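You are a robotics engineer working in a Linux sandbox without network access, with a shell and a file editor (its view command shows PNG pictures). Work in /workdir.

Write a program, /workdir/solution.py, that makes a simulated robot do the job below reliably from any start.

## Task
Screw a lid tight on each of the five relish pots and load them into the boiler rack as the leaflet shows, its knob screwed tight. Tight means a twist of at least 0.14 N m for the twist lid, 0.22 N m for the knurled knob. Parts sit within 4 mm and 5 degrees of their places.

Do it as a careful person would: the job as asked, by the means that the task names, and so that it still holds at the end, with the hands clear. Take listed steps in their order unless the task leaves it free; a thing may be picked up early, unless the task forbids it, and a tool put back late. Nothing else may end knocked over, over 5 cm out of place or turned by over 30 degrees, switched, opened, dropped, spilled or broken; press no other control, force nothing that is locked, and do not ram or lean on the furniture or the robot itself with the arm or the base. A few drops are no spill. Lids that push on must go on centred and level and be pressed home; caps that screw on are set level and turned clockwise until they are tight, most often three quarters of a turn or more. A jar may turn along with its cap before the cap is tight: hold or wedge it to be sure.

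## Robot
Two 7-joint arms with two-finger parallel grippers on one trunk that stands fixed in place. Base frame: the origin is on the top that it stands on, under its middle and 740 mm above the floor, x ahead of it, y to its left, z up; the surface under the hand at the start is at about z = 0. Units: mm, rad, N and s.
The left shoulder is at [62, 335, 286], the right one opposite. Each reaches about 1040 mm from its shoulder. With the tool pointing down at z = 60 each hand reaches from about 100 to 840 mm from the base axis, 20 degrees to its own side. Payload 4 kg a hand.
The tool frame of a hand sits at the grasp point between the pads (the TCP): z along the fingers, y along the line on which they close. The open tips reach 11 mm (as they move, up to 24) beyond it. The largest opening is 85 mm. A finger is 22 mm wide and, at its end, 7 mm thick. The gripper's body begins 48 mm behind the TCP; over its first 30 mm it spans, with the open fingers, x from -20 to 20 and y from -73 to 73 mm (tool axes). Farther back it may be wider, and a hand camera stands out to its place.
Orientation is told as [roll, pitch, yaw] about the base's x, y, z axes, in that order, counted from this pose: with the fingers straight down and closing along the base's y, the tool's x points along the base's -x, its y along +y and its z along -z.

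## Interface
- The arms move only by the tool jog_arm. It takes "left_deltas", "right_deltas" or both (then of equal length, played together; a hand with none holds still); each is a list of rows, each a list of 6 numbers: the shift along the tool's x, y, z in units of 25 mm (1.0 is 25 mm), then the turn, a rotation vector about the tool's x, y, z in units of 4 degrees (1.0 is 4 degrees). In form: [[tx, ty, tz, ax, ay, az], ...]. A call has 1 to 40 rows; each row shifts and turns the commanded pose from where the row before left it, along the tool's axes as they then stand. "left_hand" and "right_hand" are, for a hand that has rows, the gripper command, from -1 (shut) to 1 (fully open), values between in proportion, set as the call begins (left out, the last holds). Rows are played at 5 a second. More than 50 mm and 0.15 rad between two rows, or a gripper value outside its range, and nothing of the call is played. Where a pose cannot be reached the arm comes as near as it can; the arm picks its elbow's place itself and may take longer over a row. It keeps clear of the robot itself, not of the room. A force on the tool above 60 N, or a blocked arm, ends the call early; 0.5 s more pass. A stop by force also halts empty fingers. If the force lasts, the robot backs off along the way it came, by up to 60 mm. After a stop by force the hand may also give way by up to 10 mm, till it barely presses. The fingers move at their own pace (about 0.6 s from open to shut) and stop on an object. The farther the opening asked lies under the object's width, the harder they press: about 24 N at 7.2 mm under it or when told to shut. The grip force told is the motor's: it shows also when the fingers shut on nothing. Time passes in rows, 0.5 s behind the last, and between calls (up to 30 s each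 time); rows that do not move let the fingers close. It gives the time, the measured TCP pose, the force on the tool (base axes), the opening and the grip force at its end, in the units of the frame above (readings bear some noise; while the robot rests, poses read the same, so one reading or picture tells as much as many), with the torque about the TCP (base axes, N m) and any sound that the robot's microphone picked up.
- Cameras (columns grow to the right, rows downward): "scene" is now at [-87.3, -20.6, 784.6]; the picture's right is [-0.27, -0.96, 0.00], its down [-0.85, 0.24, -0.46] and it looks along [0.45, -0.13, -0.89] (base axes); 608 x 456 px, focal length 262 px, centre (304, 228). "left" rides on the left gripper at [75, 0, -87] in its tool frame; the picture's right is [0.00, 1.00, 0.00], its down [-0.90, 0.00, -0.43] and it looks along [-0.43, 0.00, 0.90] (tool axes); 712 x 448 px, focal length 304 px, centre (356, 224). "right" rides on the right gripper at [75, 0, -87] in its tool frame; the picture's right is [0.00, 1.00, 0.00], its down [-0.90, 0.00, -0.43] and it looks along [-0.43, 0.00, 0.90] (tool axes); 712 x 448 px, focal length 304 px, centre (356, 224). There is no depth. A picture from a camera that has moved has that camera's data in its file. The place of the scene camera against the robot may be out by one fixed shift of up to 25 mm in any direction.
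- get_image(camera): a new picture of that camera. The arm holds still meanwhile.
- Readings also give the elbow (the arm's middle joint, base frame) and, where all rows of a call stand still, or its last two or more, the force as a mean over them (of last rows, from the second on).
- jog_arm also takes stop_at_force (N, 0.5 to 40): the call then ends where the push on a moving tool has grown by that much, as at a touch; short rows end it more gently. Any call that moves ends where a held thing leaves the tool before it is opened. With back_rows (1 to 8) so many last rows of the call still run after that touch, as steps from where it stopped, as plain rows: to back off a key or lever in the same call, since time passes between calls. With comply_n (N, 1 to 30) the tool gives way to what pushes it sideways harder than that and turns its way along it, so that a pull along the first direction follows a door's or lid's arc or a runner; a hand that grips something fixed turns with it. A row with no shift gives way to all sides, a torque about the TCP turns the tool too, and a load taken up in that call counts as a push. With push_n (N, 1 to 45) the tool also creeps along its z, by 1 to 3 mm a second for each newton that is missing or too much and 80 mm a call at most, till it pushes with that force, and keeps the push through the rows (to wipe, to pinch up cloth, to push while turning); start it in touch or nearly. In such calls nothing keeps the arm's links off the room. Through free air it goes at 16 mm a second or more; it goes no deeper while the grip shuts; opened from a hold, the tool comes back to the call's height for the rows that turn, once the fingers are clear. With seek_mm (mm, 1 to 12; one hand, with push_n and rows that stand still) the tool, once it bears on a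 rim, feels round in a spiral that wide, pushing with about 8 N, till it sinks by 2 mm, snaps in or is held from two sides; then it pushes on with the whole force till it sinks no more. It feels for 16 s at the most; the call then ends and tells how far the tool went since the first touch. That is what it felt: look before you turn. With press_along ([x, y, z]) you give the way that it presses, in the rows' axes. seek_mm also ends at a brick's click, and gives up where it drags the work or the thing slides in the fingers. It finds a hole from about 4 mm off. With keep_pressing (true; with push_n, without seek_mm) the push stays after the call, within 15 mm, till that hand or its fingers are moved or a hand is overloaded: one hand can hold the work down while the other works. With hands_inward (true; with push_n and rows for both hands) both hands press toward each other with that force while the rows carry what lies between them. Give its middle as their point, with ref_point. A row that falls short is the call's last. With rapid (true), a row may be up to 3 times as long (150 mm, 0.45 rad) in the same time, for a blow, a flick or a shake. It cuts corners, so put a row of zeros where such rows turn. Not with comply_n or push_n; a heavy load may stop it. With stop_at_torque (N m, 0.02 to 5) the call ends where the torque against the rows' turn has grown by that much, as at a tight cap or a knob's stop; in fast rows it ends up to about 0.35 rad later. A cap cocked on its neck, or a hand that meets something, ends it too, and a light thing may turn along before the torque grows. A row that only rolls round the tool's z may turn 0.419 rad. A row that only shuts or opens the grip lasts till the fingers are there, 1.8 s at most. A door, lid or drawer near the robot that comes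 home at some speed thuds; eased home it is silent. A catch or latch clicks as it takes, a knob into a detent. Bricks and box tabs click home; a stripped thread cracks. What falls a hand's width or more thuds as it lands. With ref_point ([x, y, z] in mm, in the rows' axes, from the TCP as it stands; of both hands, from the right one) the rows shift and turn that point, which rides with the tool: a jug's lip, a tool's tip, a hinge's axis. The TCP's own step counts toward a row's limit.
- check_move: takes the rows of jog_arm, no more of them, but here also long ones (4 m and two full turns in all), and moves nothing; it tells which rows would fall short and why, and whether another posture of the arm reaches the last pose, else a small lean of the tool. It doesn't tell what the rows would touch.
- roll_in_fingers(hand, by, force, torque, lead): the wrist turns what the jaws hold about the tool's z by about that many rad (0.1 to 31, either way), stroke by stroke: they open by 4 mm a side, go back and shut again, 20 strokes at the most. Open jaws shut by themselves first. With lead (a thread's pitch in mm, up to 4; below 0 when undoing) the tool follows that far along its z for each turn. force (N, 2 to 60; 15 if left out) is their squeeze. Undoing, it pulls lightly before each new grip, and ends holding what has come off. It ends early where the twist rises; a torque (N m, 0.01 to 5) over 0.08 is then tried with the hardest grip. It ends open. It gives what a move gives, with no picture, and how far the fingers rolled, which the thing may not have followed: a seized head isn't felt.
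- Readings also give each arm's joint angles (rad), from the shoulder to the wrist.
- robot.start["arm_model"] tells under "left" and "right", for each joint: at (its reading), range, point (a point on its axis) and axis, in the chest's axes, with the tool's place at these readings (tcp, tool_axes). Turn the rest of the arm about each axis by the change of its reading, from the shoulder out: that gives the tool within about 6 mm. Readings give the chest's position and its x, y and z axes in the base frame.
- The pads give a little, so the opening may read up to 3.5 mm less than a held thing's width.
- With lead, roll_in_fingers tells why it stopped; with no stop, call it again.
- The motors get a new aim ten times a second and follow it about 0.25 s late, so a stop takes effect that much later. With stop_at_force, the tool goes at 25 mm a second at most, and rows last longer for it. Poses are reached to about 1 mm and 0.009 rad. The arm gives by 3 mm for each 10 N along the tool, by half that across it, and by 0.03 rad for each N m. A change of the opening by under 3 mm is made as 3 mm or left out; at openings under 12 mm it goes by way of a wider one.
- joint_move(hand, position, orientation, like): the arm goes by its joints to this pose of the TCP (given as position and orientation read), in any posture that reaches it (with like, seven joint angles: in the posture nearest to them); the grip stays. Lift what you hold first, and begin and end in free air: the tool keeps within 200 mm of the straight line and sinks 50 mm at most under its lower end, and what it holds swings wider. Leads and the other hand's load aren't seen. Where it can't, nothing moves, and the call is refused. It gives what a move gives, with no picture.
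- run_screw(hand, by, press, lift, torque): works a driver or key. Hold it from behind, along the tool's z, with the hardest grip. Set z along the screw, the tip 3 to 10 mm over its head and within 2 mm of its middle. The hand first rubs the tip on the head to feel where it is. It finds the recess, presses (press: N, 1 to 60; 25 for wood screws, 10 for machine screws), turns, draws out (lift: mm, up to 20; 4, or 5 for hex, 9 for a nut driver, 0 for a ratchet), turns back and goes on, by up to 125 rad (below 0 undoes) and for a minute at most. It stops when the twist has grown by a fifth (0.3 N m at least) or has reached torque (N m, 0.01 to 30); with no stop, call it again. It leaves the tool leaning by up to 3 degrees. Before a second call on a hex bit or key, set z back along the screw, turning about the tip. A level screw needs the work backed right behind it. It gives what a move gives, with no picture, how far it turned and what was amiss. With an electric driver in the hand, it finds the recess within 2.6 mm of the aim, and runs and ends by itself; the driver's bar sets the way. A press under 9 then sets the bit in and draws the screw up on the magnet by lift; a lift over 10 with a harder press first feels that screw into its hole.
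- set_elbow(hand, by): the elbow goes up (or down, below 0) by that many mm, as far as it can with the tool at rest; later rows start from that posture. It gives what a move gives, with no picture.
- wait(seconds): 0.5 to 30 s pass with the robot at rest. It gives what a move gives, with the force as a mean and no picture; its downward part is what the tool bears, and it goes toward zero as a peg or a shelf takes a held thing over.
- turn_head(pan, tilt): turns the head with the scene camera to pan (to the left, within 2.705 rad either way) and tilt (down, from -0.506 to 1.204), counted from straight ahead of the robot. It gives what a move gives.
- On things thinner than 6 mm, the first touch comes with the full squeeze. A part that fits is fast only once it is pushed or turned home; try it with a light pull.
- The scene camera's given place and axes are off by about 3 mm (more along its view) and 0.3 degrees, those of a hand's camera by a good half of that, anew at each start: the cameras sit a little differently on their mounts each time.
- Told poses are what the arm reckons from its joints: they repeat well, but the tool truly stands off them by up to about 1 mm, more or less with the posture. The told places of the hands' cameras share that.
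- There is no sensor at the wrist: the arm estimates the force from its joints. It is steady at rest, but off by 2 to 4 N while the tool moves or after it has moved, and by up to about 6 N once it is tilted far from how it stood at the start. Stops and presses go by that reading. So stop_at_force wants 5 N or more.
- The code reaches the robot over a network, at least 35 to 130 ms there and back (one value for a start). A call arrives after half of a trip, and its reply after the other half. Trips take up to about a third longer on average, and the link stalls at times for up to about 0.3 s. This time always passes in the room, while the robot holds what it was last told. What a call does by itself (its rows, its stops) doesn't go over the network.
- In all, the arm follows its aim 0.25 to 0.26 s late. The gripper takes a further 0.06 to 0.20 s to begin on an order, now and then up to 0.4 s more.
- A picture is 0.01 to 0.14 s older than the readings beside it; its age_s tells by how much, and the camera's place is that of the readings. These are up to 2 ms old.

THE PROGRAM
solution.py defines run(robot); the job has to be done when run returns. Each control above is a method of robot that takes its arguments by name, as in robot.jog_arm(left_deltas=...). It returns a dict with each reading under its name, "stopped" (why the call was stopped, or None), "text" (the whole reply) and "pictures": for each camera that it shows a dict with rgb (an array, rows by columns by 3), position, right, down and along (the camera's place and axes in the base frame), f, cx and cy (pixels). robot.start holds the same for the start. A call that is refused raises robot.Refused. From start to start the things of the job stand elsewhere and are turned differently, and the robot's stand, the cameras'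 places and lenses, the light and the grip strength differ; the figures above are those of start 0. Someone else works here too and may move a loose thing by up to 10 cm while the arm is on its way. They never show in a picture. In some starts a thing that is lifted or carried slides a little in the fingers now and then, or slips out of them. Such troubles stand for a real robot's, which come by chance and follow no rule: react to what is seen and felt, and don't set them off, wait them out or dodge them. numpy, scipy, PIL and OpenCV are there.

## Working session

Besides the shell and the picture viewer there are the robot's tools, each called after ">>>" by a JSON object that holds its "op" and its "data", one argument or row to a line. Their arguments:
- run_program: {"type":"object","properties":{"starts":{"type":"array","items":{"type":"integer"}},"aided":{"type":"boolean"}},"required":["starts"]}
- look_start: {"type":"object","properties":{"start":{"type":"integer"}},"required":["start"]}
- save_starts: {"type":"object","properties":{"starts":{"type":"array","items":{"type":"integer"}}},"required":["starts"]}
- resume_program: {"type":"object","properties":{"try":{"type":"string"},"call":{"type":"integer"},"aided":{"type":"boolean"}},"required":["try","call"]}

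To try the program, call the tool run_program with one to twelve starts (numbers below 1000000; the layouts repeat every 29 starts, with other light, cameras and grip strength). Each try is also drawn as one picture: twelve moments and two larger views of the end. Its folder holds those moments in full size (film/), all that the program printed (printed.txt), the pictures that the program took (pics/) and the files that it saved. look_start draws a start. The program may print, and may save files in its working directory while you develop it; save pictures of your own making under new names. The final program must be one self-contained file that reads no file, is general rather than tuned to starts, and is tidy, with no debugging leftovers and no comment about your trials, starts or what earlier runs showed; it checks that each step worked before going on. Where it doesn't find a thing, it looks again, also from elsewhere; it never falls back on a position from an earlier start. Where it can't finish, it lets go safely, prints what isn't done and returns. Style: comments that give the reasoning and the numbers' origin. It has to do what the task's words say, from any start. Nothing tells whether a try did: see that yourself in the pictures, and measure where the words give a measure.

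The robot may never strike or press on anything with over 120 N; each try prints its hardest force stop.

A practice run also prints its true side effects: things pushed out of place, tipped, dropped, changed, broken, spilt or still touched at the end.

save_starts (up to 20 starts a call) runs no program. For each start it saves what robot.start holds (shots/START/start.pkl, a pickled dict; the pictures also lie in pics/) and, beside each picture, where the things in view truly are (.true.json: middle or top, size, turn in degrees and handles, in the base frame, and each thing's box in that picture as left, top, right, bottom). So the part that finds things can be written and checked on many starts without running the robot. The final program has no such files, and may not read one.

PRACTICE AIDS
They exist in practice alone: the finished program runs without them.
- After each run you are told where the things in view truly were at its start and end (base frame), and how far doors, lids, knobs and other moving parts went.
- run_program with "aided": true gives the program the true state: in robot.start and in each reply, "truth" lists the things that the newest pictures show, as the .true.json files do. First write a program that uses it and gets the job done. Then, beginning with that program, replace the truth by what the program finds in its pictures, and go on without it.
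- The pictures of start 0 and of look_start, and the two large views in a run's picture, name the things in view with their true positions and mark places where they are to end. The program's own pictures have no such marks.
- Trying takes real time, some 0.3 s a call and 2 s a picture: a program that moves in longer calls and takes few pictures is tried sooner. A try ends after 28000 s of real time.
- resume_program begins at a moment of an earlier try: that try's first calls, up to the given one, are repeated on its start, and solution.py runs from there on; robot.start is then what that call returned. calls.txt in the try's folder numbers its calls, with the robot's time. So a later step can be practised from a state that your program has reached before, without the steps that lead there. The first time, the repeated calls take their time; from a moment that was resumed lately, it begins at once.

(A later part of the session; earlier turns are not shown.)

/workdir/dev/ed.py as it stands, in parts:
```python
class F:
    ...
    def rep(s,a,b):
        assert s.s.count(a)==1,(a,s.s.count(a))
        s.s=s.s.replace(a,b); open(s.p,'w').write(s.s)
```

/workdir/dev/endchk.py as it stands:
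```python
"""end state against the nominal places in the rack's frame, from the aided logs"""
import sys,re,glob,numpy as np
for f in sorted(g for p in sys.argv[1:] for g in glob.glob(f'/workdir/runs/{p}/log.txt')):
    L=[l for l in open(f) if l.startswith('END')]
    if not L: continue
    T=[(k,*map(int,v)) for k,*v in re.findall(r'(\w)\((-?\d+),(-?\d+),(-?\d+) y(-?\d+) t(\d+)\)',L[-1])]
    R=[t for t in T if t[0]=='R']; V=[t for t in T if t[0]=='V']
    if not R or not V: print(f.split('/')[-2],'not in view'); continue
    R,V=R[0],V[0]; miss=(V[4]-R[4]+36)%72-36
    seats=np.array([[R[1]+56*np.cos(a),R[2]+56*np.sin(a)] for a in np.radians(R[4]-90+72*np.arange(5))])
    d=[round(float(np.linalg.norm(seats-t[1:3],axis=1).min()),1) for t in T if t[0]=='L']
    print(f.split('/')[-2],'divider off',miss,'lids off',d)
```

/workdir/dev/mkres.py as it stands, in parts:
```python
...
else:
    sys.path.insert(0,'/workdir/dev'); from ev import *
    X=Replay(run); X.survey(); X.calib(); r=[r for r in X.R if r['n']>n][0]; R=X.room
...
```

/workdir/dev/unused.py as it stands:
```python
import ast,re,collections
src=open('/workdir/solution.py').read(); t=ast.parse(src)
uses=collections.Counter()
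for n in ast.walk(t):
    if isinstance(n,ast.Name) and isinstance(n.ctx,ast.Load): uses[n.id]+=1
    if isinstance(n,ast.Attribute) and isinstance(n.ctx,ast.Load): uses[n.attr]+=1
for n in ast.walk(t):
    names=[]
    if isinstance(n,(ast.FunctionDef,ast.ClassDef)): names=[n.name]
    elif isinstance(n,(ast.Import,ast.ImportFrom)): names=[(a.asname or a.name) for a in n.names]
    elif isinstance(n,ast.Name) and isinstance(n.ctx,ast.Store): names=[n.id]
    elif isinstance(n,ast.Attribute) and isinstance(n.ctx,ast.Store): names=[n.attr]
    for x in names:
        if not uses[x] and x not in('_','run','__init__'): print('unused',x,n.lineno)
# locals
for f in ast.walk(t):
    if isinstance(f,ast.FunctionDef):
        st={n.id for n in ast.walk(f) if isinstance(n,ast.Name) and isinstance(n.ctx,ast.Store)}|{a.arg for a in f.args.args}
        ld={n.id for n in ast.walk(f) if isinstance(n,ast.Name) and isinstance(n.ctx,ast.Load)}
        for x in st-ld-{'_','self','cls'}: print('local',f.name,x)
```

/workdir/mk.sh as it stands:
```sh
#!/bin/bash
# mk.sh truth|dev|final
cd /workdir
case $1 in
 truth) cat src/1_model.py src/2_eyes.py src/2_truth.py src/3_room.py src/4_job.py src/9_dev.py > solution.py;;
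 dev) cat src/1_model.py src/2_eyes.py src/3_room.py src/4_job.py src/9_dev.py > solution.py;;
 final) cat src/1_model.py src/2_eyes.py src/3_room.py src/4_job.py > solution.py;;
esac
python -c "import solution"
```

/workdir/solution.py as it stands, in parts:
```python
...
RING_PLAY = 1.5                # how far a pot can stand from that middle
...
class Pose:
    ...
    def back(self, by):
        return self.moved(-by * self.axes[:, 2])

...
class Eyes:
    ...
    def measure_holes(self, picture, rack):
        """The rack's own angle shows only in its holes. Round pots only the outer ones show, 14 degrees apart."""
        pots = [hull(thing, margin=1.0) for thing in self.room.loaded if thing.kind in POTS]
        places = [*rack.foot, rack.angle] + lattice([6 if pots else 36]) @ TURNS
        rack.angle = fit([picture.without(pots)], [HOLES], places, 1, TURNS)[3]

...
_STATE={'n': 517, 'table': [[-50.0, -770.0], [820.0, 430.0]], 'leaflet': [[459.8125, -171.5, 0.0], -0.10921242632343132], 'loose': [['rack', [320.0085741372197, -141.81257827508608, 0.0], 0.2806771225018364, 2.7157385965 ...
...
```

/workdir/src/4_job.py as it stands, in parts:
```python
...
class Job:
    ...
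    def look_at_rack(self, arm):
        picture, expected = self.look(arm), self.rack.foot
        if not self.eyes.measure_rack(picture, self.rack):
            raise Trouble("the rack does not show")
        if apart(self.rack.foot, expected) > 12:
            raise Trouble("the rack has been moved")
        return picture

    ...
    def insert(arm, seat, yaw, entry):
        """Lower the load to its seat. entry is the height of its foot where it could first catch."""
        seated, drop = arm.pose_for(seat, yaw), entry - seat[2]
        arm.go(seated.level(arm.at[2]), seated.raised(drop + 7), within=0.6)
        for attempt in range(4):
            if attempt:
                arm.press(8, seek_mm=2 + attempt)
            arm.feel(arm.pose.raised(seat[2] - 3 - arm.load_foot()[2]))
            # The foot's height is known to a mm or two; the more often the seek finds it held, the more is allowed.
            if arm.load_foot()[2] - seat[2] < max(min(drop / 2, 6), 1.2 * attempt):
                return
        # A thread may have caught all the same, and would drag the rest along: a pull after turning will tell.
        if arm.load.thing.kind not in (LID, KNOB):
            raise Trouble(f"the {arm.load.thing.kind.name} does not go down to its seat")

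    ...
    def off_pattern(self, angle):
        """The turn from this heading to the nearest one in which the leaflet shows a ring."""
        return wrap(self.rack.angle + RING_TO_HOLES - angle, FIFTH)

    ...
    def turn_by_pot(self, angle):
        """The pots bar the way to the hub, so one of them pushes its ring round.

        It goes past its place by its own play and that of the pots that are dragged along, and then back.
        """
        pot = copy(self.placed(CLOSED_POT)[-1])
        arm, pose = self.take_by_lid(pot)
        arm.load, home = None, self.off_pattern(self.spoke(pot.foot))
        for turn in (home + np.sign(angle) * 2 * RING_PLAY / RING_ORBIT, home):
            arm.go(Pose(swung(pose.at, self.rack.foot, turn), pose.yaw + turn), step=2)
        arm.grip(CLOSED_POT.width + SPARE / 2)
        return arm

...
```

```bash
cd /workdir && grep -n "HOLES\|=====\|>>>\|turn_by_pot/go" runs/055_start235/log.txt | cut -c1-230 | head -30; python dev/mkres.py 053_start232 517 26 && cat >> solution.py <<'E'
for _k in ('loose','loaded'): _STATE[_k]=[(t[0],t[1],radians(17.6),*t[3:]) if t[0]=='rack' else t for t in _STATE[_k]]
E
python -c "import solution"
```

```text
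1:===== seating a pot call 0 real 0 cpu 2
15:===== turning the divider call 10 real 21 cpu 3
18:    HOLES changed 0.3 miss 4.5 true miss 4.0
26:18 938.7 l  turn_divider/turn_by_pot/go dz0 a-8  [523.0, -68.9, 78.2] F [-1.8, -4.2, -0.1] Tz -0.17 w 52.4 22.1 q [0.7, 0.9, 0.1, 1.2, -0.1, 1.1, -0.4]   P(523,-69,4 y-24 t0) L(523,-69,63 y117 t0)
27:19 939.9 l  turn_divider/turn_by_pot/go dz1 a3  [523.7, -68.7, 77.9] F [-1.2, -3.3, 2.5] Tz -0.21 w 52.4 22.6 q [0.7, 0.9, 0.1, 1.2, -0.1, 1.1, -0.4]   P(524,-68,4 y-26 t0) L(524,-68,63 y115 t0)
32:    HOLES changed -1.2 miss 1.8 true miss 2.0
42:31 954.8 l  turn_divider/turn_by_pot/go dz0 a-3  [522.8, -69.1, 77.6] F [-1.4, -2.6, 2.2] Tz -0.02 w 52.4 22.1 q [0.7, 0.9, 0.1, 1.2, -0.1, 1.1, -0.4]   P(523,-68,4 y-23 t0) L(523,-69,63 y118 t0)
43:32 956.0 l  turn_divider/turn_by_pot/go dz0 a3  [523.2, -68.8, 77.6] F [1.6, -3.4, 1.6] Tz 0.01 w 52.4 21.8 q [0.7, 0.9, 0.0, 1.2, -0.0, 1.1, -0.3]   P(524,-68,4 y-26 t0) L(524,-68,63 y115 t0)
48:    HOLES changed 0.3 miss 2.0 true miss 2.0
56:42 968.9 l  turn_divider/turn_by_pot/go dz0 a-3  [523.2, -69.0, 77.5] F [-1.5, -3.8, 0.0] Tz -0.11 w 52.4 21.6 q [0.7, 0.9, 0.0, 1.2, -0.0, 1.1, -0.4]   P(524,-68,4 y-23 t1) L(524,-69,63 y118 t1)
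57:43 970.3 l  turn_divider/turn_by_pot/go dz0 a3  [523.3, -69.4, 77.6] F [0.0, -0.5, -0.6] Tz -0.14 w 52.4 21.8 q [0.7, 0.9, 0.0, 1.2, -0.0, 1.1, -0.3]   P(525,-69,4 y-26 t1) L(524,-69,63 y115 t1)
62:    HOLES changed 0.1 miss 2.0 true miss 2.0
63:===== setting the disc call 46 real 80 cpu 6
64:===== end call 46 real 80 cpu 6
```

>>> {"op": "resume_program", "data": {
  "try": "053_start232",
  "call": 517,
  "aided": true
}}

```text
start 232: the program ran to its end; ended at 1085 s after 43 calls; force stops 0; side effects: none; picture: runs/056_start232/film.png
truly, at the start (base frame, mm): boiler rack middle [322.0, -142.0, 52.0], turned 90.0 degrees; ring divider middle [282.0, -618.0, 26.0], turned -124.0 degrees; relish pot middle [56.0, 117.0, 34.0], turned 158.0 degrees; relish pot middle [192.0, 95.0, 34.0], turned -95.0 degrees; relish pot middle [216.0, 6.0, 34.0], turned -175.0 degrees; relish pot middle [364.0, 52.0, 34.0], turned 19.0 degrees; relish pot middle [399.0, 172.0, 34.0], turned 111.0 degrees; clamp disc middle [244.0, 269.0, 9.0], turned 6.0 degrees; twist lid middle [165.0, -186.0, 6.0], turned 83.0 degrees; twist lid middle [374.0, -323.0, 6.0], turned -80.0 degrees; twist lid middle [84.0, -219.0, 6.0], turned 166.0 degrees; twist lid middle [248.0, -360.0, 6.0], turned 116.0 degrees; knurled knob middle [376.0, -448.0, 17.0], turned 135.0 degrees; leaflet middle [559.0, -184.0, 133.0], turned -96.0 degrees
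truly, at the end (base frame, mm): boiler rack middle [322.0, -142.0, 52.0], turned 90.0 degrees; ring divider middle [317.0, -144.0, 30.0], turned -55.0 degrees; relish pot middle [377.0, -141.0, 38.0], turned 87.0 degrees; relish pot middle [276.0, -173.0, 38.0], turned -167.0 degrees; relish pot middle [341.0, -89.0, 38.0], turned -155.0 degrees; relish pot middle [278.0, -108.0, 38.0], turned 35.0 degrees; relish pot middle [337.0, -196.0, 38.0], turned 80.0 degrees; clamp disc middle [321.0, -142.0, 84.0], turned -31.0 degrees; twist lid middle [377.0, -141.0, 69.0], turned -14.0 degrees; twist lid middle [341.0, -89.0, 69.0], turned 57.0 degrees; twist lid middle [278.0, -108.0, 69.0], turned -115.0 degrees; twist lid middle [337.0, -196.0, 69.0], turned 21.0 degrees; twist lid middle [276.0, -173.0, 69.0], turned -18.0 degrees; knurled knob middle [376.0, -448.0, 17.0], turned 135.0 degrees; leaflet middle [559.0, -184.0, 133.0], turned -96.0 degrees; pressing board middle [370.0, 700.0, 15.0], turned -98.0 degrees
```

```bash
cd /workdir && grep -n "HOLES\|=====\|>>>\|turn_by_pot/go" runs/056_start232/log.txt | cut -c1-230 | head -30
```

```text
1:===== seating a pot call 0 real 0 cpu 1
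18:===== turning the divider call 13 real 68 cpu 2
21:    HOLES changed -0.4 miss 1.3 true miss 2.0
29:21 1048.3 r  turn_divider/turn_by_pot/go dz0 a-3  [376.5, -141.1, 78.0] F [2.7, -4.6, 4.7] Tz -0.05 w 51.6 41.4 q [0.6, 0.5, 0.1, 2.1, -0.1, 0.6, -0.4]   P(377,-141,4 y89 t1) L(377,-141,63 y-12 t1)
30:22 1049.6 r  turn_divider/turn_by_pot/go dz1 a3  [376.2, -141.6, 77.8] F [2.8, -4.8, 3.7] Tz -0.06 w 51.6 40.8 q [0.6, 0.5, 0.1, 2.1, -0.1, 0.6, -0.4]   P(377,-141,4 y87 t0) L(377,-141,63 y-14 t0)
35:    HOLES changed 0.0 miss 1.1 true miss 1.0
36:===== setting the disc call 25 real 91 cpu 3
58:===== setting the knob call 42 real 128 cpu 5
59:===== end call 42 real 128 cpu 5
```

```bash
cd /workdir && cat > /tmp/e6.py <<'E'
import sys; sys.path.insert(0,'/workdir/dev')
from ed import F
f=F('4_job.py')
f.rep('''        for attempt in range(4):
            self.eyes.measure_holes(self.look_at_rack(self.working), self.rack)
            miss = self.off_pattern(self.divider.angle)
            # 4 mm are allowed, of which the pots' play takes 1.5; a degree is one more.
            if abs(miss) < radians(1 + attempt / 3):
''','''        # The pots may be 4 mm off, of which their play takes 1.5; a degree is one more. The rings may be 5 degrees off.
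        for allowed in np.radians([1, 1.3, 1.7, 2.5, 4]):
            self.eyes.measure_holes(self.look_at_rack(self.working), self.rack)
            miss = self.off_pattern(self.divider.angle)
            if abs(miss) < allowed:
''')
f.rep('''pose.yaw + turn), step=2)''','''pose.yaw + turn), step=2, within=0.8)''')
E
cat dev/ed.py; python /tmp/e6.py; python dev/mkres.py 053_start235 535 26 && cat >> solution.py <<'E'
for _k in ('loose','loaded'): _STATE[_k]=[(t[0],t[1],radians(0.3),*t[3:]) if t[0]=='rack' else t for t in _STATE[_k]]
E
python -c "import solution"; grep -n "within=0.8)" src/4_job.py | head -4
```

```text
class F:
    def __init__(s,p): s.p='/workdir/src/'+p; s.s=open(s.p).read()
    def rep(s,a,b):
        assert s.s.count(a)==1,(a,s.s.count(a))
        s.s=s.s.replace(a,b); open(s.p,'w').write(s.s)
309:        arm.go(pose.back(LOOK_BACK - 30), pose.back(short), within=0.8)
465:        arm.go(pose.level(arm.at[2]), pose.raised(STUD_TOP - DIVIDER.tips), within=0.8)
483:            arm.go(Pose(swung(pose.at, self.rack.foot, turn), pose.yaw + turn), step=2, within=0.8)
569:        arm.go(pose.level(arm.at[2]), pose.raised(24), within=0.8)
```

>>> {"op": "resume_program", "data": {
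  "try": "053_start235",
  "call": 535,
  "aided": true
}}

```text
start 235: the program ran to its end; ended at 971 s after 46 calls; force stops 0; side effects: none; picture: runs/057_start235/film.png
truly, at the start (base frame, mm): boiler rack middle [470.0, -50.0, 52.0], turned 0.0 degrees; ring divider middle [868.0, -165.0, 26.0], turned -119.0 degrees; relish pot middle [418.0, -291.0, 34.0], turned -52.0 degrees; relish pot middle [534.0, -199.0, 34.0], turned 166.0 degrees; relish pot middle [207.0, -224.0, 34.0], turned -8.0 degrees; relish pot middle [307.0, -134.0, 34.0], turned 93.0 degrees; relish pot middle [291.0, 21.0, 34.0], turned 10.0 degrees; clamp disc middle [131.0, 108.0, 9.0], turned 2.0 degrees; twist lid middle [628.0, -273.0, 6.0], turned 20.0 degrees; twist lid middle [611.0, -101.0, 6.0], turned -85.0 degrees; twist lid middle [629.0, 11.0, 6.0], turned 57.0 degrees; twist lid middle [744.0, 1.0, 6.0], turned -12.0 degrees; twist lid middle [787.0, 92.0, 6.0], turned -176.0 degrees; knurled knob middle [494.0, 102.0, 17.0], turned -170.0 degrees; leaflet middle [447.0, 266.0, 133.0], turned -1.0 degrees
truly, at the end (base frame, mm): boiler rack middle [471.0, -51.0, 52.0], turned 0.0 degrees; ring divider middle [466.0, -52.0, 30.0], turned -73.0 degrees; relish pot middle [469.0, -106.0, 38.0], turned 49.0 degrees; relish pot middle [506.0, -7.0, 38.0], turned -147.0 degrees; relish pot middle [525.0, -68.0, 38.0], turned -26.0 degrees; relish pot middle [441.0, -4.0, 38.0], turned -164.0 degrees; relish pot middle [416.0, -67.0, 38.0], turned -13.0 degrees; clamp disc middle [131.0, 108.0, 9.0], turned 2.0 degrees; twist lid middle [416.0, -67.0, 69.0], turned -55.0 degrees; twist lid middle [506.0, -7.0, 69.0], turned -137.0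 degrees; twist lid middle [441.0, -4.0, 69.0], turned -22.0 degrees; twist lid middle [469.0, -106.0, 69.0], turned -119.0 degrees; twist lid middle [525.0, -68.0, 69.0], turned 115.0 degrees; knurled knob middle [494.0, 102.0, 17.0], turned -170.0 degrees; leaflet middle [447.0, 266.0, 133.0], turned -1.0 degrees
```

```bash
cd /workdir && grep -n "HOLES\|=====\|>>>\|turn_by_pot/g" runs/057_start235/log.txt | cut -c1-230 | head -30
```

```text
1:===== seating a pot call 0 real 0 cpu 1
15:===== turning the divider call 10 real 23 cpu 1
18:    HOLES changed 0.1 miss 3.8 true miss 4.0
26:18 938.3 l  turn_divider/turn_by_pot/go dz0 a-8  [523.1, -68.9, 77.3] F [-1.0, -4.2, -0.2] Tz -0.22 w 52.4 22.4 q [0.7, 0.9, 0.1, 1.2, -0.1, 1.1, -0.4]   P(524,-68,4 y-23 t0) L(523,-69,63 y118 t0)
27:19 939.5 l  turn_divider/turn_by_pot/go dz-0 a-0  [523.3, -68.7, 77.2] F [-1.5, -4.7, -0.2] Tz -0.21 w 52.4 21.8 q [0.7, 0.9, 0.1, 1.2, -0.1, 1.1, -0.4]   P(524,-68,4 y-23 t0) L(524,-68,63 y117 t0)
28:20 940.7 l  turn_divider/turn_by_pot/go dz-0 a-0  [523.4, -68.6, 77.2] F [-1.5, -4.6, -0.3] Tz -0.19 w 52.4 20.9 q [0.7, 0.9, 0.1, 1.2, -0.1, 1.1, -0.4]   P(524,-68,4 y-23 t0) L(524,-68,63 y117 t0)
29:21 941.9 l  turn_divider/turn_by_pot/go dz-0 a-0  [523.3, -68.3, 77.2] F [-0.7, -6.1, 0.1] Tz -0.18 w 52.4 21.3 q [0.7, 0.9, 0.1, 1.2, -0.1, 1.1, -0.4]   P(524,-68,4 y-23 t0) L(524,-68,63 y117 t0)
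30:22 943.3 l  turn_divider/turn_by_pot/go dz-0 a3  [523.0, -68.9, 77.5] F [0.9, -1.6, 0.0] Tz -0.17 w 52.4 21.5 q [0.7, 0.9, 0.1, 1.2, -0.0, 1.1, -0.4]   P(524,-68,4 y-26 t1) L(524,-68,63 y115 t1)
31:23 944.5 l  turn_divider/turn_by_pot/go dz0 a0  [523.0, -68.9, 77.5] F [1.1, -1.4, 0.0] Tz -0.18 w 52.4 22.2 q [0.7, 0.9, 0.1, 1.2, -0.0, 1.1, -0.4]   P(524,-68,4 y-26 t1) L(523,-68,63 y115 t1)
32:24 945.7 l  turn_divider/turn_by_pot/go dz0 a0  [523.0, -68.8, 77.5] F [0.9, 0.0, -1.0] Tz -0.16 w 52.4 21.5 q [0.7, 0.9, 0.1, 1.1, -0.0, 1.1, -0.4]   P(524,-68,4 y-27 t1) L(523,-68,63 y114 t1)
33:25 946.8 l  turn_divider/turn_by_pot/go dz0 a-0  [523.1, -68.8, 77.5] F [0.8, 0.3, -1.0] Tz -0.16 w 52.4 21.6 q [0.7, 0.9, 0.1, 1.1, -0.0, 1.1, -0.4]   P(524,-68,4 y-27 t1) L(524,-68,63 y114 t1)
34:26 948.0 l  turn_divider/turn_by_pot/grip dz0 a0 {'left_hand': 0.41} [523.1, -68.8, 77.4] F [0.5, 0.2, -1.1] Tz -0.16 w 60.0 0.0 q [0.7, 0.9, 0.1, 1.1, -0.0, 1.1, -0.4]   P(524,-68,4 y-26 t0) L(524,-68,63 y115 t0)
38:    HOLES changed -0.8 miss 1.8 true miss 2.0
46:35 959.0 l  turn_divider/turn_by_pot/go dz0 a-3  [522.6, -68.7, 77.7] F [-0.3, -2.5, -0.2] Tz -0.13 w 52.4 22.4 q [0.7, 0.9, 0.0, 1.2, -0.0, 1.1, -0.4]   P(524,-68,4 y-23 t1) L(524,-69,63 y118 t1)
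47:36 960.2 l  turn_divider/turn_by_pot/go dz0 a0  [522.7, -68.6, 77.7] F [-0.2, -2.5, -0.2] Tz -0.12 w 52.4 22.0 q [0.7, 0.9, 0.0, 1.2, -0.0, 1.1, -0.4]   P(524,-68,4 y-23 t1) L(524,-68,63 y118 t1)
48:37 961.4 l  turn_divider/turn_by_pot/go dz0 a0  [523.0, -68.5, 77.7] F [-1.1, -2.6, 0.9] Tz -0.12 w 52.4 21.7 q [0.7, 0.9, 0.0, 1.2, -0.0, 1.1, -0.4]   P(524,-68,4 y-23 t1) L(524,-68,63 y118 t1)
49:38 962.6 l  turn_divider/turn_by_pot/go dz0 a0  [523.1, -68.3, 77.6] F [-1.1, -3.9, 0.7] Tz -0.09 w 52.4 21.9 q [0.7, 0.9, 0.0, 1.2, -0.0, 1.1, -0.4]   P(524,-68,4 y-23 t1) L(524,-68,63 y118 t1)
50:39 964.0 l  turn_divider/turn_by_pot/go dz0 a3  [524.3, -68.9, 77.7] F [-1.3, -1.7, 2.8] Tz -0.09 w 52.4 21.7 q [0.7, 0.9, 0.0, 1.1, -0.0, 1.1, -0.3]   P(525,-68,4 y-26 t1) L(525,-69,63 y115 t1)
51:40 965.1 l  turn_divider/turn_by_pot/go dz0 a0  [523.4, -68.7, 77.9] F [0.4, -1.0, 2.5] Tz -0.11 w 52.4 21.5 q [0.7, 0.9, 0.0, 1.1, -0.0, 1.1, -0.3]   P(525,-68,4 y-26 t1) L(524,-68,63 y115 t1)
52:41 966.3 l  turn_divider/turn_by_pot/go dz0 a0  [523.4, -68.7, 77.9] F [0.3, -0.8, 2.8] Tz -0.1 w 52.4 21.9 q [0.7, 0.9, 0.0, 1.1, -0.0, 1.1, -0.3]   P(525,-68,4 y-26 t1) L(524,-69,63 y115 t1)
53:42 967.5 l  turn_divider/turn_by_pot/go dz0 a0  [523.3, -68.7, 77.9] F [0.2, -0.8, 2.9] Tz -0.1 w 52.4 22.0 q [0.7, 0.9, 0.0, 1.1, -0.0, 1.1, -0.3]   P(525,-68,4 y-26 t1) L(524,-69,63 y115 t1)
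54:43 968.7 l  turn_divider/turn_by_pot/grip dz0 a0 {'left_hand': 0.41} [522.7, -69.6, 76.6] F [0.3, 0.6, -0.6] Tz -0.08 w 60.5 0.2 q [0.7, 0.9, 0.0, 1.1, -0.0, 1.1, -0.3]   P(525,-68,4 y-26 t0) L(525,-68,63 y115 t0)
58:    HOLES changed -0.1 miss 1.5 true miss 1.0
59:===== setting the disc call 45 real 98 cpu 3
60:===== end call 45 real 98 cpu 3
```

```bash
cd /workdir && cat > /tmp/e7.py <<'E'
import sys; sys.path.insert(0,'/workdir/dev')
from ed import F
f=F('4_job.py')
f.rep('''        It goes past its place by its own play and that of the pots that are dragged along, and then back.
''','''        It goes past its place by its own play, the hub's, and that of the pots that are dragged along, and then back.
''')
f.rep('''np.sign(angle) * 2 * RING_PLAY''','''np.sign(angle) * 3 * RING_PLAY''')
E
python /tmp/e7.py; python dev/mkres.py 053_start235 535 26 && cat >> solution.py <<'E'
for _k in ('loose','loaded'): _STATE[_k]=[(t[0],t[1],radians(0.3),*t[3:]) if t[0]=='rack' else t for t in _STATE[_k]]
E
python -c "import solution"
```

```text
(no output)
```

>>> {"op": "resume_program", "data": {
  "try": "053_start235",
  "call": 535,
  "aided": true
}}

```text
start 235: the program ran to its end; ended at 992 s after 61 calls; force stops 0; side effects: none; picture: runs/058_start235/film.png
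truly, at the start (base frame, mm): boiler rack middle [470.0, -50.0, 52.0], turned 0.0 degrees; ring divider middle [868.0, -165.0, 26.0], turned -119.0 degrees; relish pot middle [418.0, -291.0, 34.0], turned -52.0 degrees; relish pot middle [534.0, -199.0, 34.0], turned 166.0 degrees; relish pot middle [207.0, -224.0, 34.0], turned -8.0 degrees; relish pot middle [307.0, -134.0, 34.0], turned 93.0 degrees; relish pot middle [291.0, 21.0, 34.0], turned 10.0 degrees; clamp disc middle [131.0, 108.0, 9.0], turned 2.0 degrees; twist lid middle [628.0, -273.0, 6.0], turned 20.0 degrees; twist lid middle [611.0, -101.0, 6.0], turned -85.0 degrees; twist lid middle [629.0, 11.0, 6.0], turned 57.0 degrees; twist lid middle [744.0, 1.0, 6.0], turned -12.0 degrees; twist lid middle [787.0, 92.0, 6.0], turned -176.0 degrees; knurled knob middle [494.0, 102.0, 17.0], turned -170.0 degrees; leaflet middle [447.0, 266.0, 133.0], turned -1.0 degrees
truly, at the end (base frame, mm): boiler rack middle [471.0, -51.0, 52.0], turned 0.0 degrees; ring divider middle [466.0, -52.0, 30.0], turned -73.0 degrees; relish pot middle [469.0, -106.0, 38.0], turned 50.0 degrees; relish pot middle [506.0, -6.0, 38.0], turned -148.0 degrees; relish pot middle [524.0, -68.0, 38.0], turned -24.0 degrees; relish pot middle [440.0, -4.0, 38.0], turned -164.0 degrees; relish pot middle [416.0, -67.0, 38.0], turned -13.0 degrees; clamp disc middle [131.0, 108.0, 9.0], turned 2.0 degrees; twist lid middle [416.0, -67.0, 69.0], turned -55.0 degrees; twist lid middle [506.0, -6.0, 69.0], turned -138.0 degrees; twist lid middle [440.0, -4.0, 69.0], turned -22.0 degrees; twist lid middle [469.0, -106.0, 69.0], turned -118.0 degrees; twist lid middle [524.0, -68.0, 69.0], turned 117.0 degrees; knurled knob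 middle [494.0, 102.0, 17.0], turned -170.0 degrees; leaflet middle [447.0, 266.0, 133.0], turned -1.0 degrees
```

```bash
cd /workdir && grep -n "HOLES\|=====\|>>>\|turn_by_pot/g" runs/058_start235/log.txt | cut -c1-230 | head -30; python dev/mkres.py 053_start226 555 26 && cat >> solution.py <<'E'
for _k in ('loose','loaded'): _STATE[_k]=[(t[0],t[1],radians(37.9),*t[3:]) if t[0]=='rack' else t for t in _STATE[_k]]
_LIMIT=20
E
python -c "import solution"
```

```text
1:===== seating a pot call 0 real 0 cpu 1
15:===== turning the divider call 10 real 23 cpu 1
18:    HOLES changed 0.0 miss 3.4 true miss 4.0
26:18 938.1 l  turn_divider/turn_by_pot/go dz0 a-9  [523.5, -67.9, 77.6] F [-0.9, -5.3, -0.5] Tz -0.14 w 52.4 21.2 q [0.7, 0.9, 0.1, 1.2, -0.1, 1.1, -0.4]   P(524,-68,4 y-22 t0) L(524,-68,63 y118 t0)
27:19 939.5 l  turn_divider/turn_by_pot/go dz0 a0  [523.1, -67.4, 77.6] F [-0.9, -6.4, 0.0] Tz -0.08 w 52.4 21.5 q [0.7, 0.9, 0.1, 1.2, -0.1, 1.1, -0.5]   P(524,-67,4 y-23 t0) L(524,-67,63 y118 t0)
28:20 940.7 l  turn_divider/turn_by_pot/go dz0 a0  [523.5, -67.3, 77.5] F [-2.3, -5.9, 0.3] Tz -0.11 w 52.4 21.3 q [0.7, 0.9, 0.1, 1.2, -0.1, 1.1, -0.5]   P(524,-67,4 y-23 t0) L(524,-67,63 y118 t0)
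29:21 941.9 l  turn_divider/turn_by_pot/go dz0 a-0  [523.5, -67.1, 77.5] F [-2.4, -7.1, 0.4] Tz -0.11 w 52.4 21.6 q [0.7, 0.9, 0.1, 1.2, -0.1, 1.1, -0.5]   P(525,-67,4 y-23 t0) L(525,-67,63 y118 t0)
30:22 943.5 l  turn_divider/turn_by_pot/go dz0 a5  [524.1, -67.3, 77.5] F [-1.1, -2.0, 1.6] Tz -0.14 w 52.4 21.7 q [0.7, 0.9, 0.1, 1.2, -0.1, 1.1, -0.4]   P(525,-67,4 y-27 t0) L(525,-67,63 y114 t0)
31:23 944.9 l  turn_divider/turn_by_pot/go dz0 a0  [524.1, -67.8, 77.7] F [-0.5, 1.9, 2.6] Tz -0.19 w 52.4 22.2 q [0.7, 0.9, 0.1, 1.1, -0.1, 1.1, -0.4]   P(525,-67,4 y-27 t1) L(525,-68,63 y114 t1)
32:24 946.3 l  turn_divider/turn_by_pot/go dz0 a-0  [524.2, -68.3, 77.8] F [0.3, 4.2, 2.4] Tz -0.19 w 52.4 21.3 q [0.7, 0.9, 0.1, 1.1, -0.1, 1.1, -0.4]   P(525,-68,4 y-27 t1) L(525,-68,63 y114 t1)
33:25 947.6 l  turn_divider/turn_by_pot/go dz0 a0  [522.9, -70.0, 77.6] F [2.1, 3.3, 2.7] Tz -0.17 w 52.4 21.6 q [0.7, 0.9, 0.1, 1.2, -0.1, 1.1, -0.4]   P(524,-70,4 y-27 t0) L(524,-70,63 y114 t0)
34:26 949.2 l  turn_divider/turn_by_pot/grip dz0 a0 {'left_hand': 0.41} [523.0, -69.8, 77.4] F [0.5, 0.1, 0.3] Tz -0.18 w 60.0 0.1 q [0.7, 0.9, 0.1, 1.2, -0.1, 1.1, -0.4]   P(524,-70,4 y-27 t0) L(524,-70,63 y114 t0)
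38:    HOLES changed -0.6 miss 1.6 true miss 1.0
46:35 960.2 l  turn_divider/turn_by_pot/go dz0 a-6  [523.8, -67.2, 77.6] F [-1.1, -3.9, -0.7] Tz -0.13 w 52.4 21.8 q [0.7, 0.9, 0.1, 1.2, -0.1, 1.1, -0.4]   P(525,-67,4 y-21 t0) L(525,-67,63 y120 t0)
47:36 961.4 l  turn_divider/turn_by_pot/go dz0 a-0  [523.8, -67.2, 77.6] F [-1.1, -3.8, -0.7] Tz -0.12 w 52.4 21.3 q [0.7, 0.9, 0.1, 1.2, -0.1, 1.1, -0.4]   P(525,-67,4 y-21 t0) L(525,-67,63 y120 t0)
48:37 962.6 l  turn_divider/turn_by_pot/go dz0 a-0  [523.7, -67.1, 77.6] F [-1.9, -4.3, 0.5] Tz -0.08 w 52.4 22.2 q [0.7, 0.9, 0.1, 1.2, -0.1, 1.1, -0.4]   P(525,-67,4 y-21 t0) L(525,-67,63 y120 t0)
49:38 963.8 l  turn_divider/turn_by_pot/go dz0 a0  [523.8, -67.1, 77.6] F [-2.0, -4.3, 0.4] Tz -0.07 w 52.4 22.2 q [0.7, 0.9, 0.1, 1.2, -0.1, 1.1, -0.4]   P(525,-67,4 y-21 t0) L(525,-67,63 y120 t0)
50:39 965.4 l  turn_divider/turn_by_pot/go dz0 a5  [524.5, -68.2, 77.8] F [1.4, -0.8, 2.0] Tz -0.1 w 52.4 21.8 q [0.7, 0.9, 0.1, 1.1, -0.0, 1.1, -0.4]   P(525,-68,4 y-26 t1) L(525,-68,63 y115 t1)
51:40 966.8 l  turn_divider/turn_by_pot/go dz0 a0  [522.4, -69.7, 77.9] F [2.7, 2.1, 2.4] Tz -0.14 w 52.4 21.6 q [0.7, 0.9, 0.0, 1.2, -0.0, 1.1, -0.4]   P(523,-69,4 y-26 t1) L(523,-70,63 y115 t1)
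52:41 967.9 l  turn_divider/turn_by_pot/go dz0 a0  [522.3, -69.7, 77.9] F [2.7, 2.1, 2.4] Tz -0.14 w 52.4 22.0 q [0.7, 0.9, 0.0, 1.1, -0.0, 1.1, -0.4]   P(523,-69,4 y-26 t1) L(523,-70,63 y115 t0)
53:42 969.1 l  turn_divider/turn_by_pot/go dz0 a0  [522.5, -69.7, 77.8] F [1.7, 2.4, 2.6] Tz -0.14 w 52.4 22.1 q [0.7, 0.9, 0.0, 1.1, -0.0, 1.1, -0.4]   P(524,-69,4 y-26 t0) L(523,-70,63 y115 t0)
54:43 970.5 l  turn_divider/turn_by_pot/grip dz0 a0 {'left_hand': 0.41} [522.6, -71.0, 76.4] F [0.4, 0.8, -0.4] Tz -0.13 w 60.5 0.2 q [0.7, 0.9, 0.0, 1.1, -0.0, 1.1, -0.4]   P(524,-69,4 y-26 t0) L(524,-69,63 y115 t0)
58:    HOLES changed 0.3 miss 1.9 true miss 1.0
66:52 981.9 l  turn_divider/turn_by_pot/go dz-0 a-6  [523.4, -67.1, 77.1] F [-1.1, -2.6, -0.5] Tz -0.16 w 52.4 21.7 q [0.7, 0.9, 0.0, 1.2, -0.1, 1.1, -0.4]   P(524,-67,4 y-20 t0) L(524,-67,63 y121 t0)
67:53 983.1 l  turn_divider/turn_by_pot/go dz-0 a-0  [523.6, -67.1, 77.2] F [0.0, -3.6, 0.1] Tz -0.14 w 52.4 21.3 q [0.7, 0.9, 0.1, 1.2, -0.1, 1.1, -0.4]   P(524,-67,4 y-20 t0) L(524,-67,63 y121 t0)
68:54 984.3 l  turn_divider/turn_by_pot/go dz-0 a-0  [523.6, -67.0, 77.2] F [0.0, -3.5, 0.1] Tz -0.14 w 52.4 21.0 q [0.7, 0.9, 0.1, 1.2, -0.1, 1.1, -0.4]   P(524,-67,4 y-20 t0) L(524,-67,63 y121 t0)
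69:55 985.5 l  turn_divider/turn_by_pot/go dz-0 a-0  [523.1, -66.6, 77.5] F [0.9, -5.3, -0.1] Tz -0.15 w 52.4 21.3 q [0.7, 0.9, 0.1, 1.2, -0.1, 1.1, -0.4]   P(524,-66,4 y-20 t1) L(524,-66,63 y121 t1)
70:56 987.0 l  turn_divider/turn_by_pot/go dz0 a5  [523.5, -68.1, 77.5] F [-0.1, 0.8, 0.3] Tz -0.15 w 52.4 22.1 q [0.7, 0.9, 0.0, 1.1, -0.0, 1.1, -0.4]   P(525,-67,4 y-24 t1) L(524,-68,63 y117 t1)
71:57 988.2 l  turn_divider/turn_by_pot/go dz0 a0  [522.4, -69.1, 77.4] F [0.0, 1.5, 0.6] Tz -0.17 w 52.4 22.2 q [0.7, 0.9, 0.0, 1.2, -0.0, 1.1, -0.4]   P(524,-68,4 y-24 t1) L(523,-69,63 y117 t1)
72:58 989.4 l  turn_divider/turn_by_pot/grip dz0 a0 {'left_hand': 0.41} [522.4, -69.1, 77.3] F [-0.2, 0.7, 0.0] Tz -0.18 w 60.5 0.1 q [0.7, 0.9, 0.0, 1.2, -0.0, 1.1, -0.4]   P(524,-68,4 y-24 t0) L(524,-68,63 y117 t0)
```

>>> {"op": "resume_program", "data": {
  "try": "053_start226",
  "call": 555,
  "aided": true
}}

```text
start 226: the program ran to its end; ended at 1047 s after 45 calls; force stops 0; side effects: none; picture: runs/059_start226/film.png
truly, at the start (base frame, mm): boiler rack middle [523.0, 37.0, 52.0], turned -178.0 degrees; ring divider middle [56.0, 166.0, 26.0], turned 169.0 degrees; relish pot middle [624.0, 232.0, 34.0], turned 80.0 degrees; relish pot middle [718.0, 239.0, 34.0], turned -96.0 degrees; relish pot middle [901.0, 91.0, 34.0], turned 65.0 degrees; relish pot middle [747.0, 71.0, 34.0], turned -110.0 degrees; relish pot middle [694.0, -75.0, 34.0], turned 45.0 degrees; clamp disc middle [896.0, -60.0, 9.0], turned 44.0 degrees; twist lid middle [428.0, 210.0, 6.0], turned -20.0 degrees; twist lid middle [277.0, 147.0, 6.0], turned -168.0 degrees; twist lid middle [367.0, 29.0, 6.0], turned 163.0 degrees; twist lid middle [346.0, -72.0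, 6.0], turned 180.0 degrees; twist lid middle [255.0, -73.0, 6.0], turned 178.0 degrees; knurled knob middle [523.0, 225.0, 17.0], turned -51.0 degrees; leaflet middle [528.0, -285.0, 133.0], turned -173.0 degrees
truly, at the end (base frame, mm): boiler rack middle [525.0, 36.0, 52.0], turned -177.0 degrees; ring divider middle [524.0, 41.0, 30.0], turned -178.0 degrees; relish pot middle [522.0, 93.0, 38.0], turned 15.0 degrees; relish pot middle [495.0, -11.0, 38.0], turned 161.0 degrees; relish pot middle [560.0, -8.0, 38.0], turned 40.0 degrees; relish pot middle [471.0, 51.0, 38.0], turned -97.0 degrees; relish pot middle [578.0, 56.0, 38.0], turned 49.0 degrees; clamp disc middle [896.0, -60.0, 9.0], turned 44.0 degrees; twist lid middle [522.0, 93.0, 69.0], turned -88.0 degrees; twist lid middle [495.0, -11.0, 69.0], turned 112.0 degrees; twist lid middle [578.0, 56.0, 69.0], turned 141.0 degrees; twist lid middle [471.0, 51.0, 69.0], turned 129.0 degrees; twist lid middle [560.0, -8.0, 69.0], turned 92.0 degrees; knurled knob middle [523.0, 225.0, 17.0], turned -51.0 degrees; leaflet middle [528.0, -285.0, 133.0], turned -173.0 degrees
```

```bash
cd /workdir && grep -n "HOLES\|=====\|>>>\|turn_by_pot/g" runs/059_start226/log.txt | cut -c1-230 | head -30; python dev/endchk.py '058_*' '059_*'
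```

```text
1:===== seating a pot call 0 real 0 cpu 1
13:===== turning the divider call 8 real 30 cpu 1
16:    HOLES changed -0.5 miss 6.6 true miss 7.0
24:16 1010.1 l  turn_divider/turn_by_pot/go dz0 a-11  [557.2, -10.6, 78.4] F [-8.4, -2.9, 2.4] Tz -0.06 w 51.7 43.8 q [0.4, 0.9, -0.3, 1.2, 0.3, 1.1, 0.1]   P(556,-11,4 y46 t2) L(557,-11,63 y99 t2)
25:17 1011.9 l  turn_divider/turn_by_pot/go dz1 a-1  [560.2, -7.4, 78.5] F [-14.3, -3.3, 1.3] Tz 0.1 w 51.7 44.4 q [0.4, 0.9, -0.3, 1.2, 0.3, 1.1, 0.1]   P(559,-8,4 y47 t1) L(560,-7,63 y99 t1)
26:18 1013.2 l  turn_divider/turn_by_pot/go dz1 a0  [560.9, -7.3, 78.4] F [-13.9, -2.8, 4.9] Tz 0.1 w 51.7 44.2 q [0.4, 0.9, -0.3, 1.2, 0.3, 1.1, 0.1]   P(560,-7,4 y47 t1) L(561,-7,63 y99 t1)
27:19 1014.6 l  turn_divider/turn_by_pot/go dz1 a0  [562.6, -6.5, 78.3] F [-17.2, -4.1, 7.2] Tz 0.13 w 51.7 44.5 q [0.4, 0.9, -0.3, 1.2, 0.3, 1.1, 0.1]   P(562,-6,4 y47 t2) L(563,-6,63 y99 t1)
28:20 1016.1 l  turn_divider/turn_by_pot/go dz0 a5  [563.5, -5.2, 78.0] F [-11.5, -1.3, 7.9] Tz -0.08 w 51.7 45.1 q [0.4, 0.9, -0.3, 1.2, 0.3, 1.1, 0.1]   P(563,-5,4 y42 t1) L(564,-5,63 y95 t1)
29:21 1017.7 l  turn_divider/turn_by_pot/go dz1 a0  [563.3, -5.6, 78.0] F [-5.3, 1.1, 6.4] Tz -0.1 w 51.7 44.7 q [0.4, 0.9, -0.3, 1.2, 0.3, 1.1, 0.1]   P(563,-5,4 y42 t1) L(563,-5,63 y95 t1)
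30:22 1019.4 l  turn_divider/turn_by_pot/go dz1 a0  [563.1, -6.1, 78.2] F [-1.3, 4.1, 6.7] Tz -0.06 w 51.7 44.7 q [0.4, 0.9, -0.3, 1.2, 0.3, 1.1, 0.1]   P(563,-5,4 y43 t1) L(563,-6,63 y95 t1)
31:23 1020.9 l  turn_divider/turn_by_pot/go dz1 a0  [562.2, -7.5, 77.9] F [2.5, 3.7, 6.3] Tz 0.07 w 51.7 44.2 q [0.4, 0.9, -0.3, 1.2, 0.3, 1.1, 0.1]   P(562,-7,4 y42 t1) L(563,-7,63 y94 t1)
32:24 1022.5 l  turn_divider/turn_by_pot/grip dz0 a0 {'left_hand': 0.41} [562.3, -7.3, 77.9] F [-0.6, 0.1, -0.2] Tz -0.01 w 60.4 0.1 q [0.4, 0.9, -0.3, 1.2, 0.3, 1.1, 0.1]   P(562,-7,4 y42 t0) L(562,-7,63 y94 t0)
37:    HOLES changed 0.6 miss -1.8 true miss -1.0
45:34 1035.3 l  turn_divider/turn_by_pot/go dz-0 a7  [558.8, -9.3, 77.3] F [1.8, 1.9, 0.8] Tz 0.1 w 51.7 44.3 q [0.4, 0.9, -0.3, 1.2, 0.3, 1.1, 0.2]   P(559,-9,4 y35 t0) L(559,-9,63 y87 t0)
46:35 1036.5 l  turn_divider/turn_by_pot/go dz-0 a0  [558.7, -9.3, 77.3] F [1.8, 2.0, 0.7] Tz 0.11 w 51.7 44.6 q [0.4, 0.9, -0.3, 1.2, 0.3, 1.1, 0.2]   P(559,-9,4 y35 t0) L(559,-9,63 y87 t0)
47:36 1037.7 l  turn_divider/turn_by_pot/go dz-0 a-0  [558.8, -9.5, 77.3] F [1.5, 3.1, 1.0] Tz 0.09 w 51.7 44.5 q [0.4, 0.9, -0.3, 1.2, 0.3, 1.1, 0.2]   P(559,-9,4 y35 t0) L(559,-9,63 y87 t0)
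48:37 1038.8 l  turn_divider/turn_by_pot/go dz-0 a0  [558.5, -9.5, 77.3] F [2.0, 3.8, 0.7] Tz 0.09 w 51.7 45.1 q [0.4, 0.9, -0.3, 1.2, 0.3, 1.1, 0.2]   P(558,-9,4 y35 t0) L(559,-9,63 y88 t0)
49:38 1040.4 l  turn_divider/turn_by_pot/go dz-0 a-5  [560.8, -8.7, 77.8] F [-2.4, 1.1, -1.1] Tz -0.05 w 51.7 44.6 q [0.4, 0.9, -0.3, 1.2, 0.3, 1.1, 0.1]   P(560,-9,4 y40 t1) L(561,-9,63 y92 t1)
50:39 1041.5 l  turn_divider/turn_by_pot/go dz0 a-0  [560.8, -8.7, 77.8] F [-2.1, 0.8, -1.3] Tz -0.03 w 51.7 44.9 q [0.4, 0.9, -0.3, 1.2, 0.3, 1.1, 0.1]   P(560,-9,4 y40 t1) L(561,-9,63 y92 t1)
51:40 1042.7 l  turn_divider/turn_by_pot/go dz0 a-0  [560.8, -8.6, 77.8] F [-2.0, 1.0, -1.3] Tz -0.02 w 51.7 44.5 q [0.4, 0.9, -0.3, 1.2, 0.3, 1.1, 0.1]   P(560,-9,4 y40 t1) L(561,-8,63 y92 t1)
52:41 1043.8 l  turn_divider/turn_by_pot/go dz0 a-0  [560.2, -9.0, 77.4] F [-2.6, -2.0, 1.6] Tz -0.08 w 51.7 44.9 q [0.4, 0.9, -0.3, 1.2, 0.3, 1.1, 0.1]   P(560,-9,4 y40 t0) L(560,-9,63 y92 t0)
53:42 1045.0 l  turn_divider/turn_by_pot/grip dz0 a0 {'left_hand': 0.41} [561.1, -7.9, 77.3] F [-0.2, 0.0, -2.2] Tz -0.17 w 60.4 0.1 q [0.4, 0.9, -0.3, 1.2, 0.3, 1.1, 0.1]   P(560,-8,4 y40 t0) L(560,-8,63 y92 t0)
57:    HOLES changed 0.3 miss -0.6 true miss 1.0
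58:===== setting the disc call 44 real 126 cpu 3
59:===== end call 44 real 126 cpu 3
058_start235 divider off -1 lids off [2.2, 2.1, 2.6, 2.2, 0.4]
059_start226 divider off -1 lids off [1.1, 0.5, 0.7, 0.5, 0.5]
```

```bash
cd /workdir && cat > /tmp/e8.py <<'E'
import sys; sys.path.insert(0,'/workdir/dev')
from ed import F
f=F('4_job.py')
f.rep('''np.radians([1, 1.3, 1.7, 2.5, 4])''','''np.radians([1, 1.5, 2, 2.5, 4])''')
E
python /tmp/e8.py; ./mk.sh final; awk 'length>120' solution.py; python dev/unused.py | head; ./mk.sh dev; rm -rf src_059; cp -r src src_059; cat dev/sm.sh
```

```text
#!/bin/bash
grep -E "=====|>>>|FALLEN|END|STOP.*limit|Error" /workdir/runs/$1/log.txt | grep -v ": dropped" | sed -E 's/ q \[[^]]*\]//; s/ real.*//' | cut -c1-${3:-200} | head -${2:-70}
```

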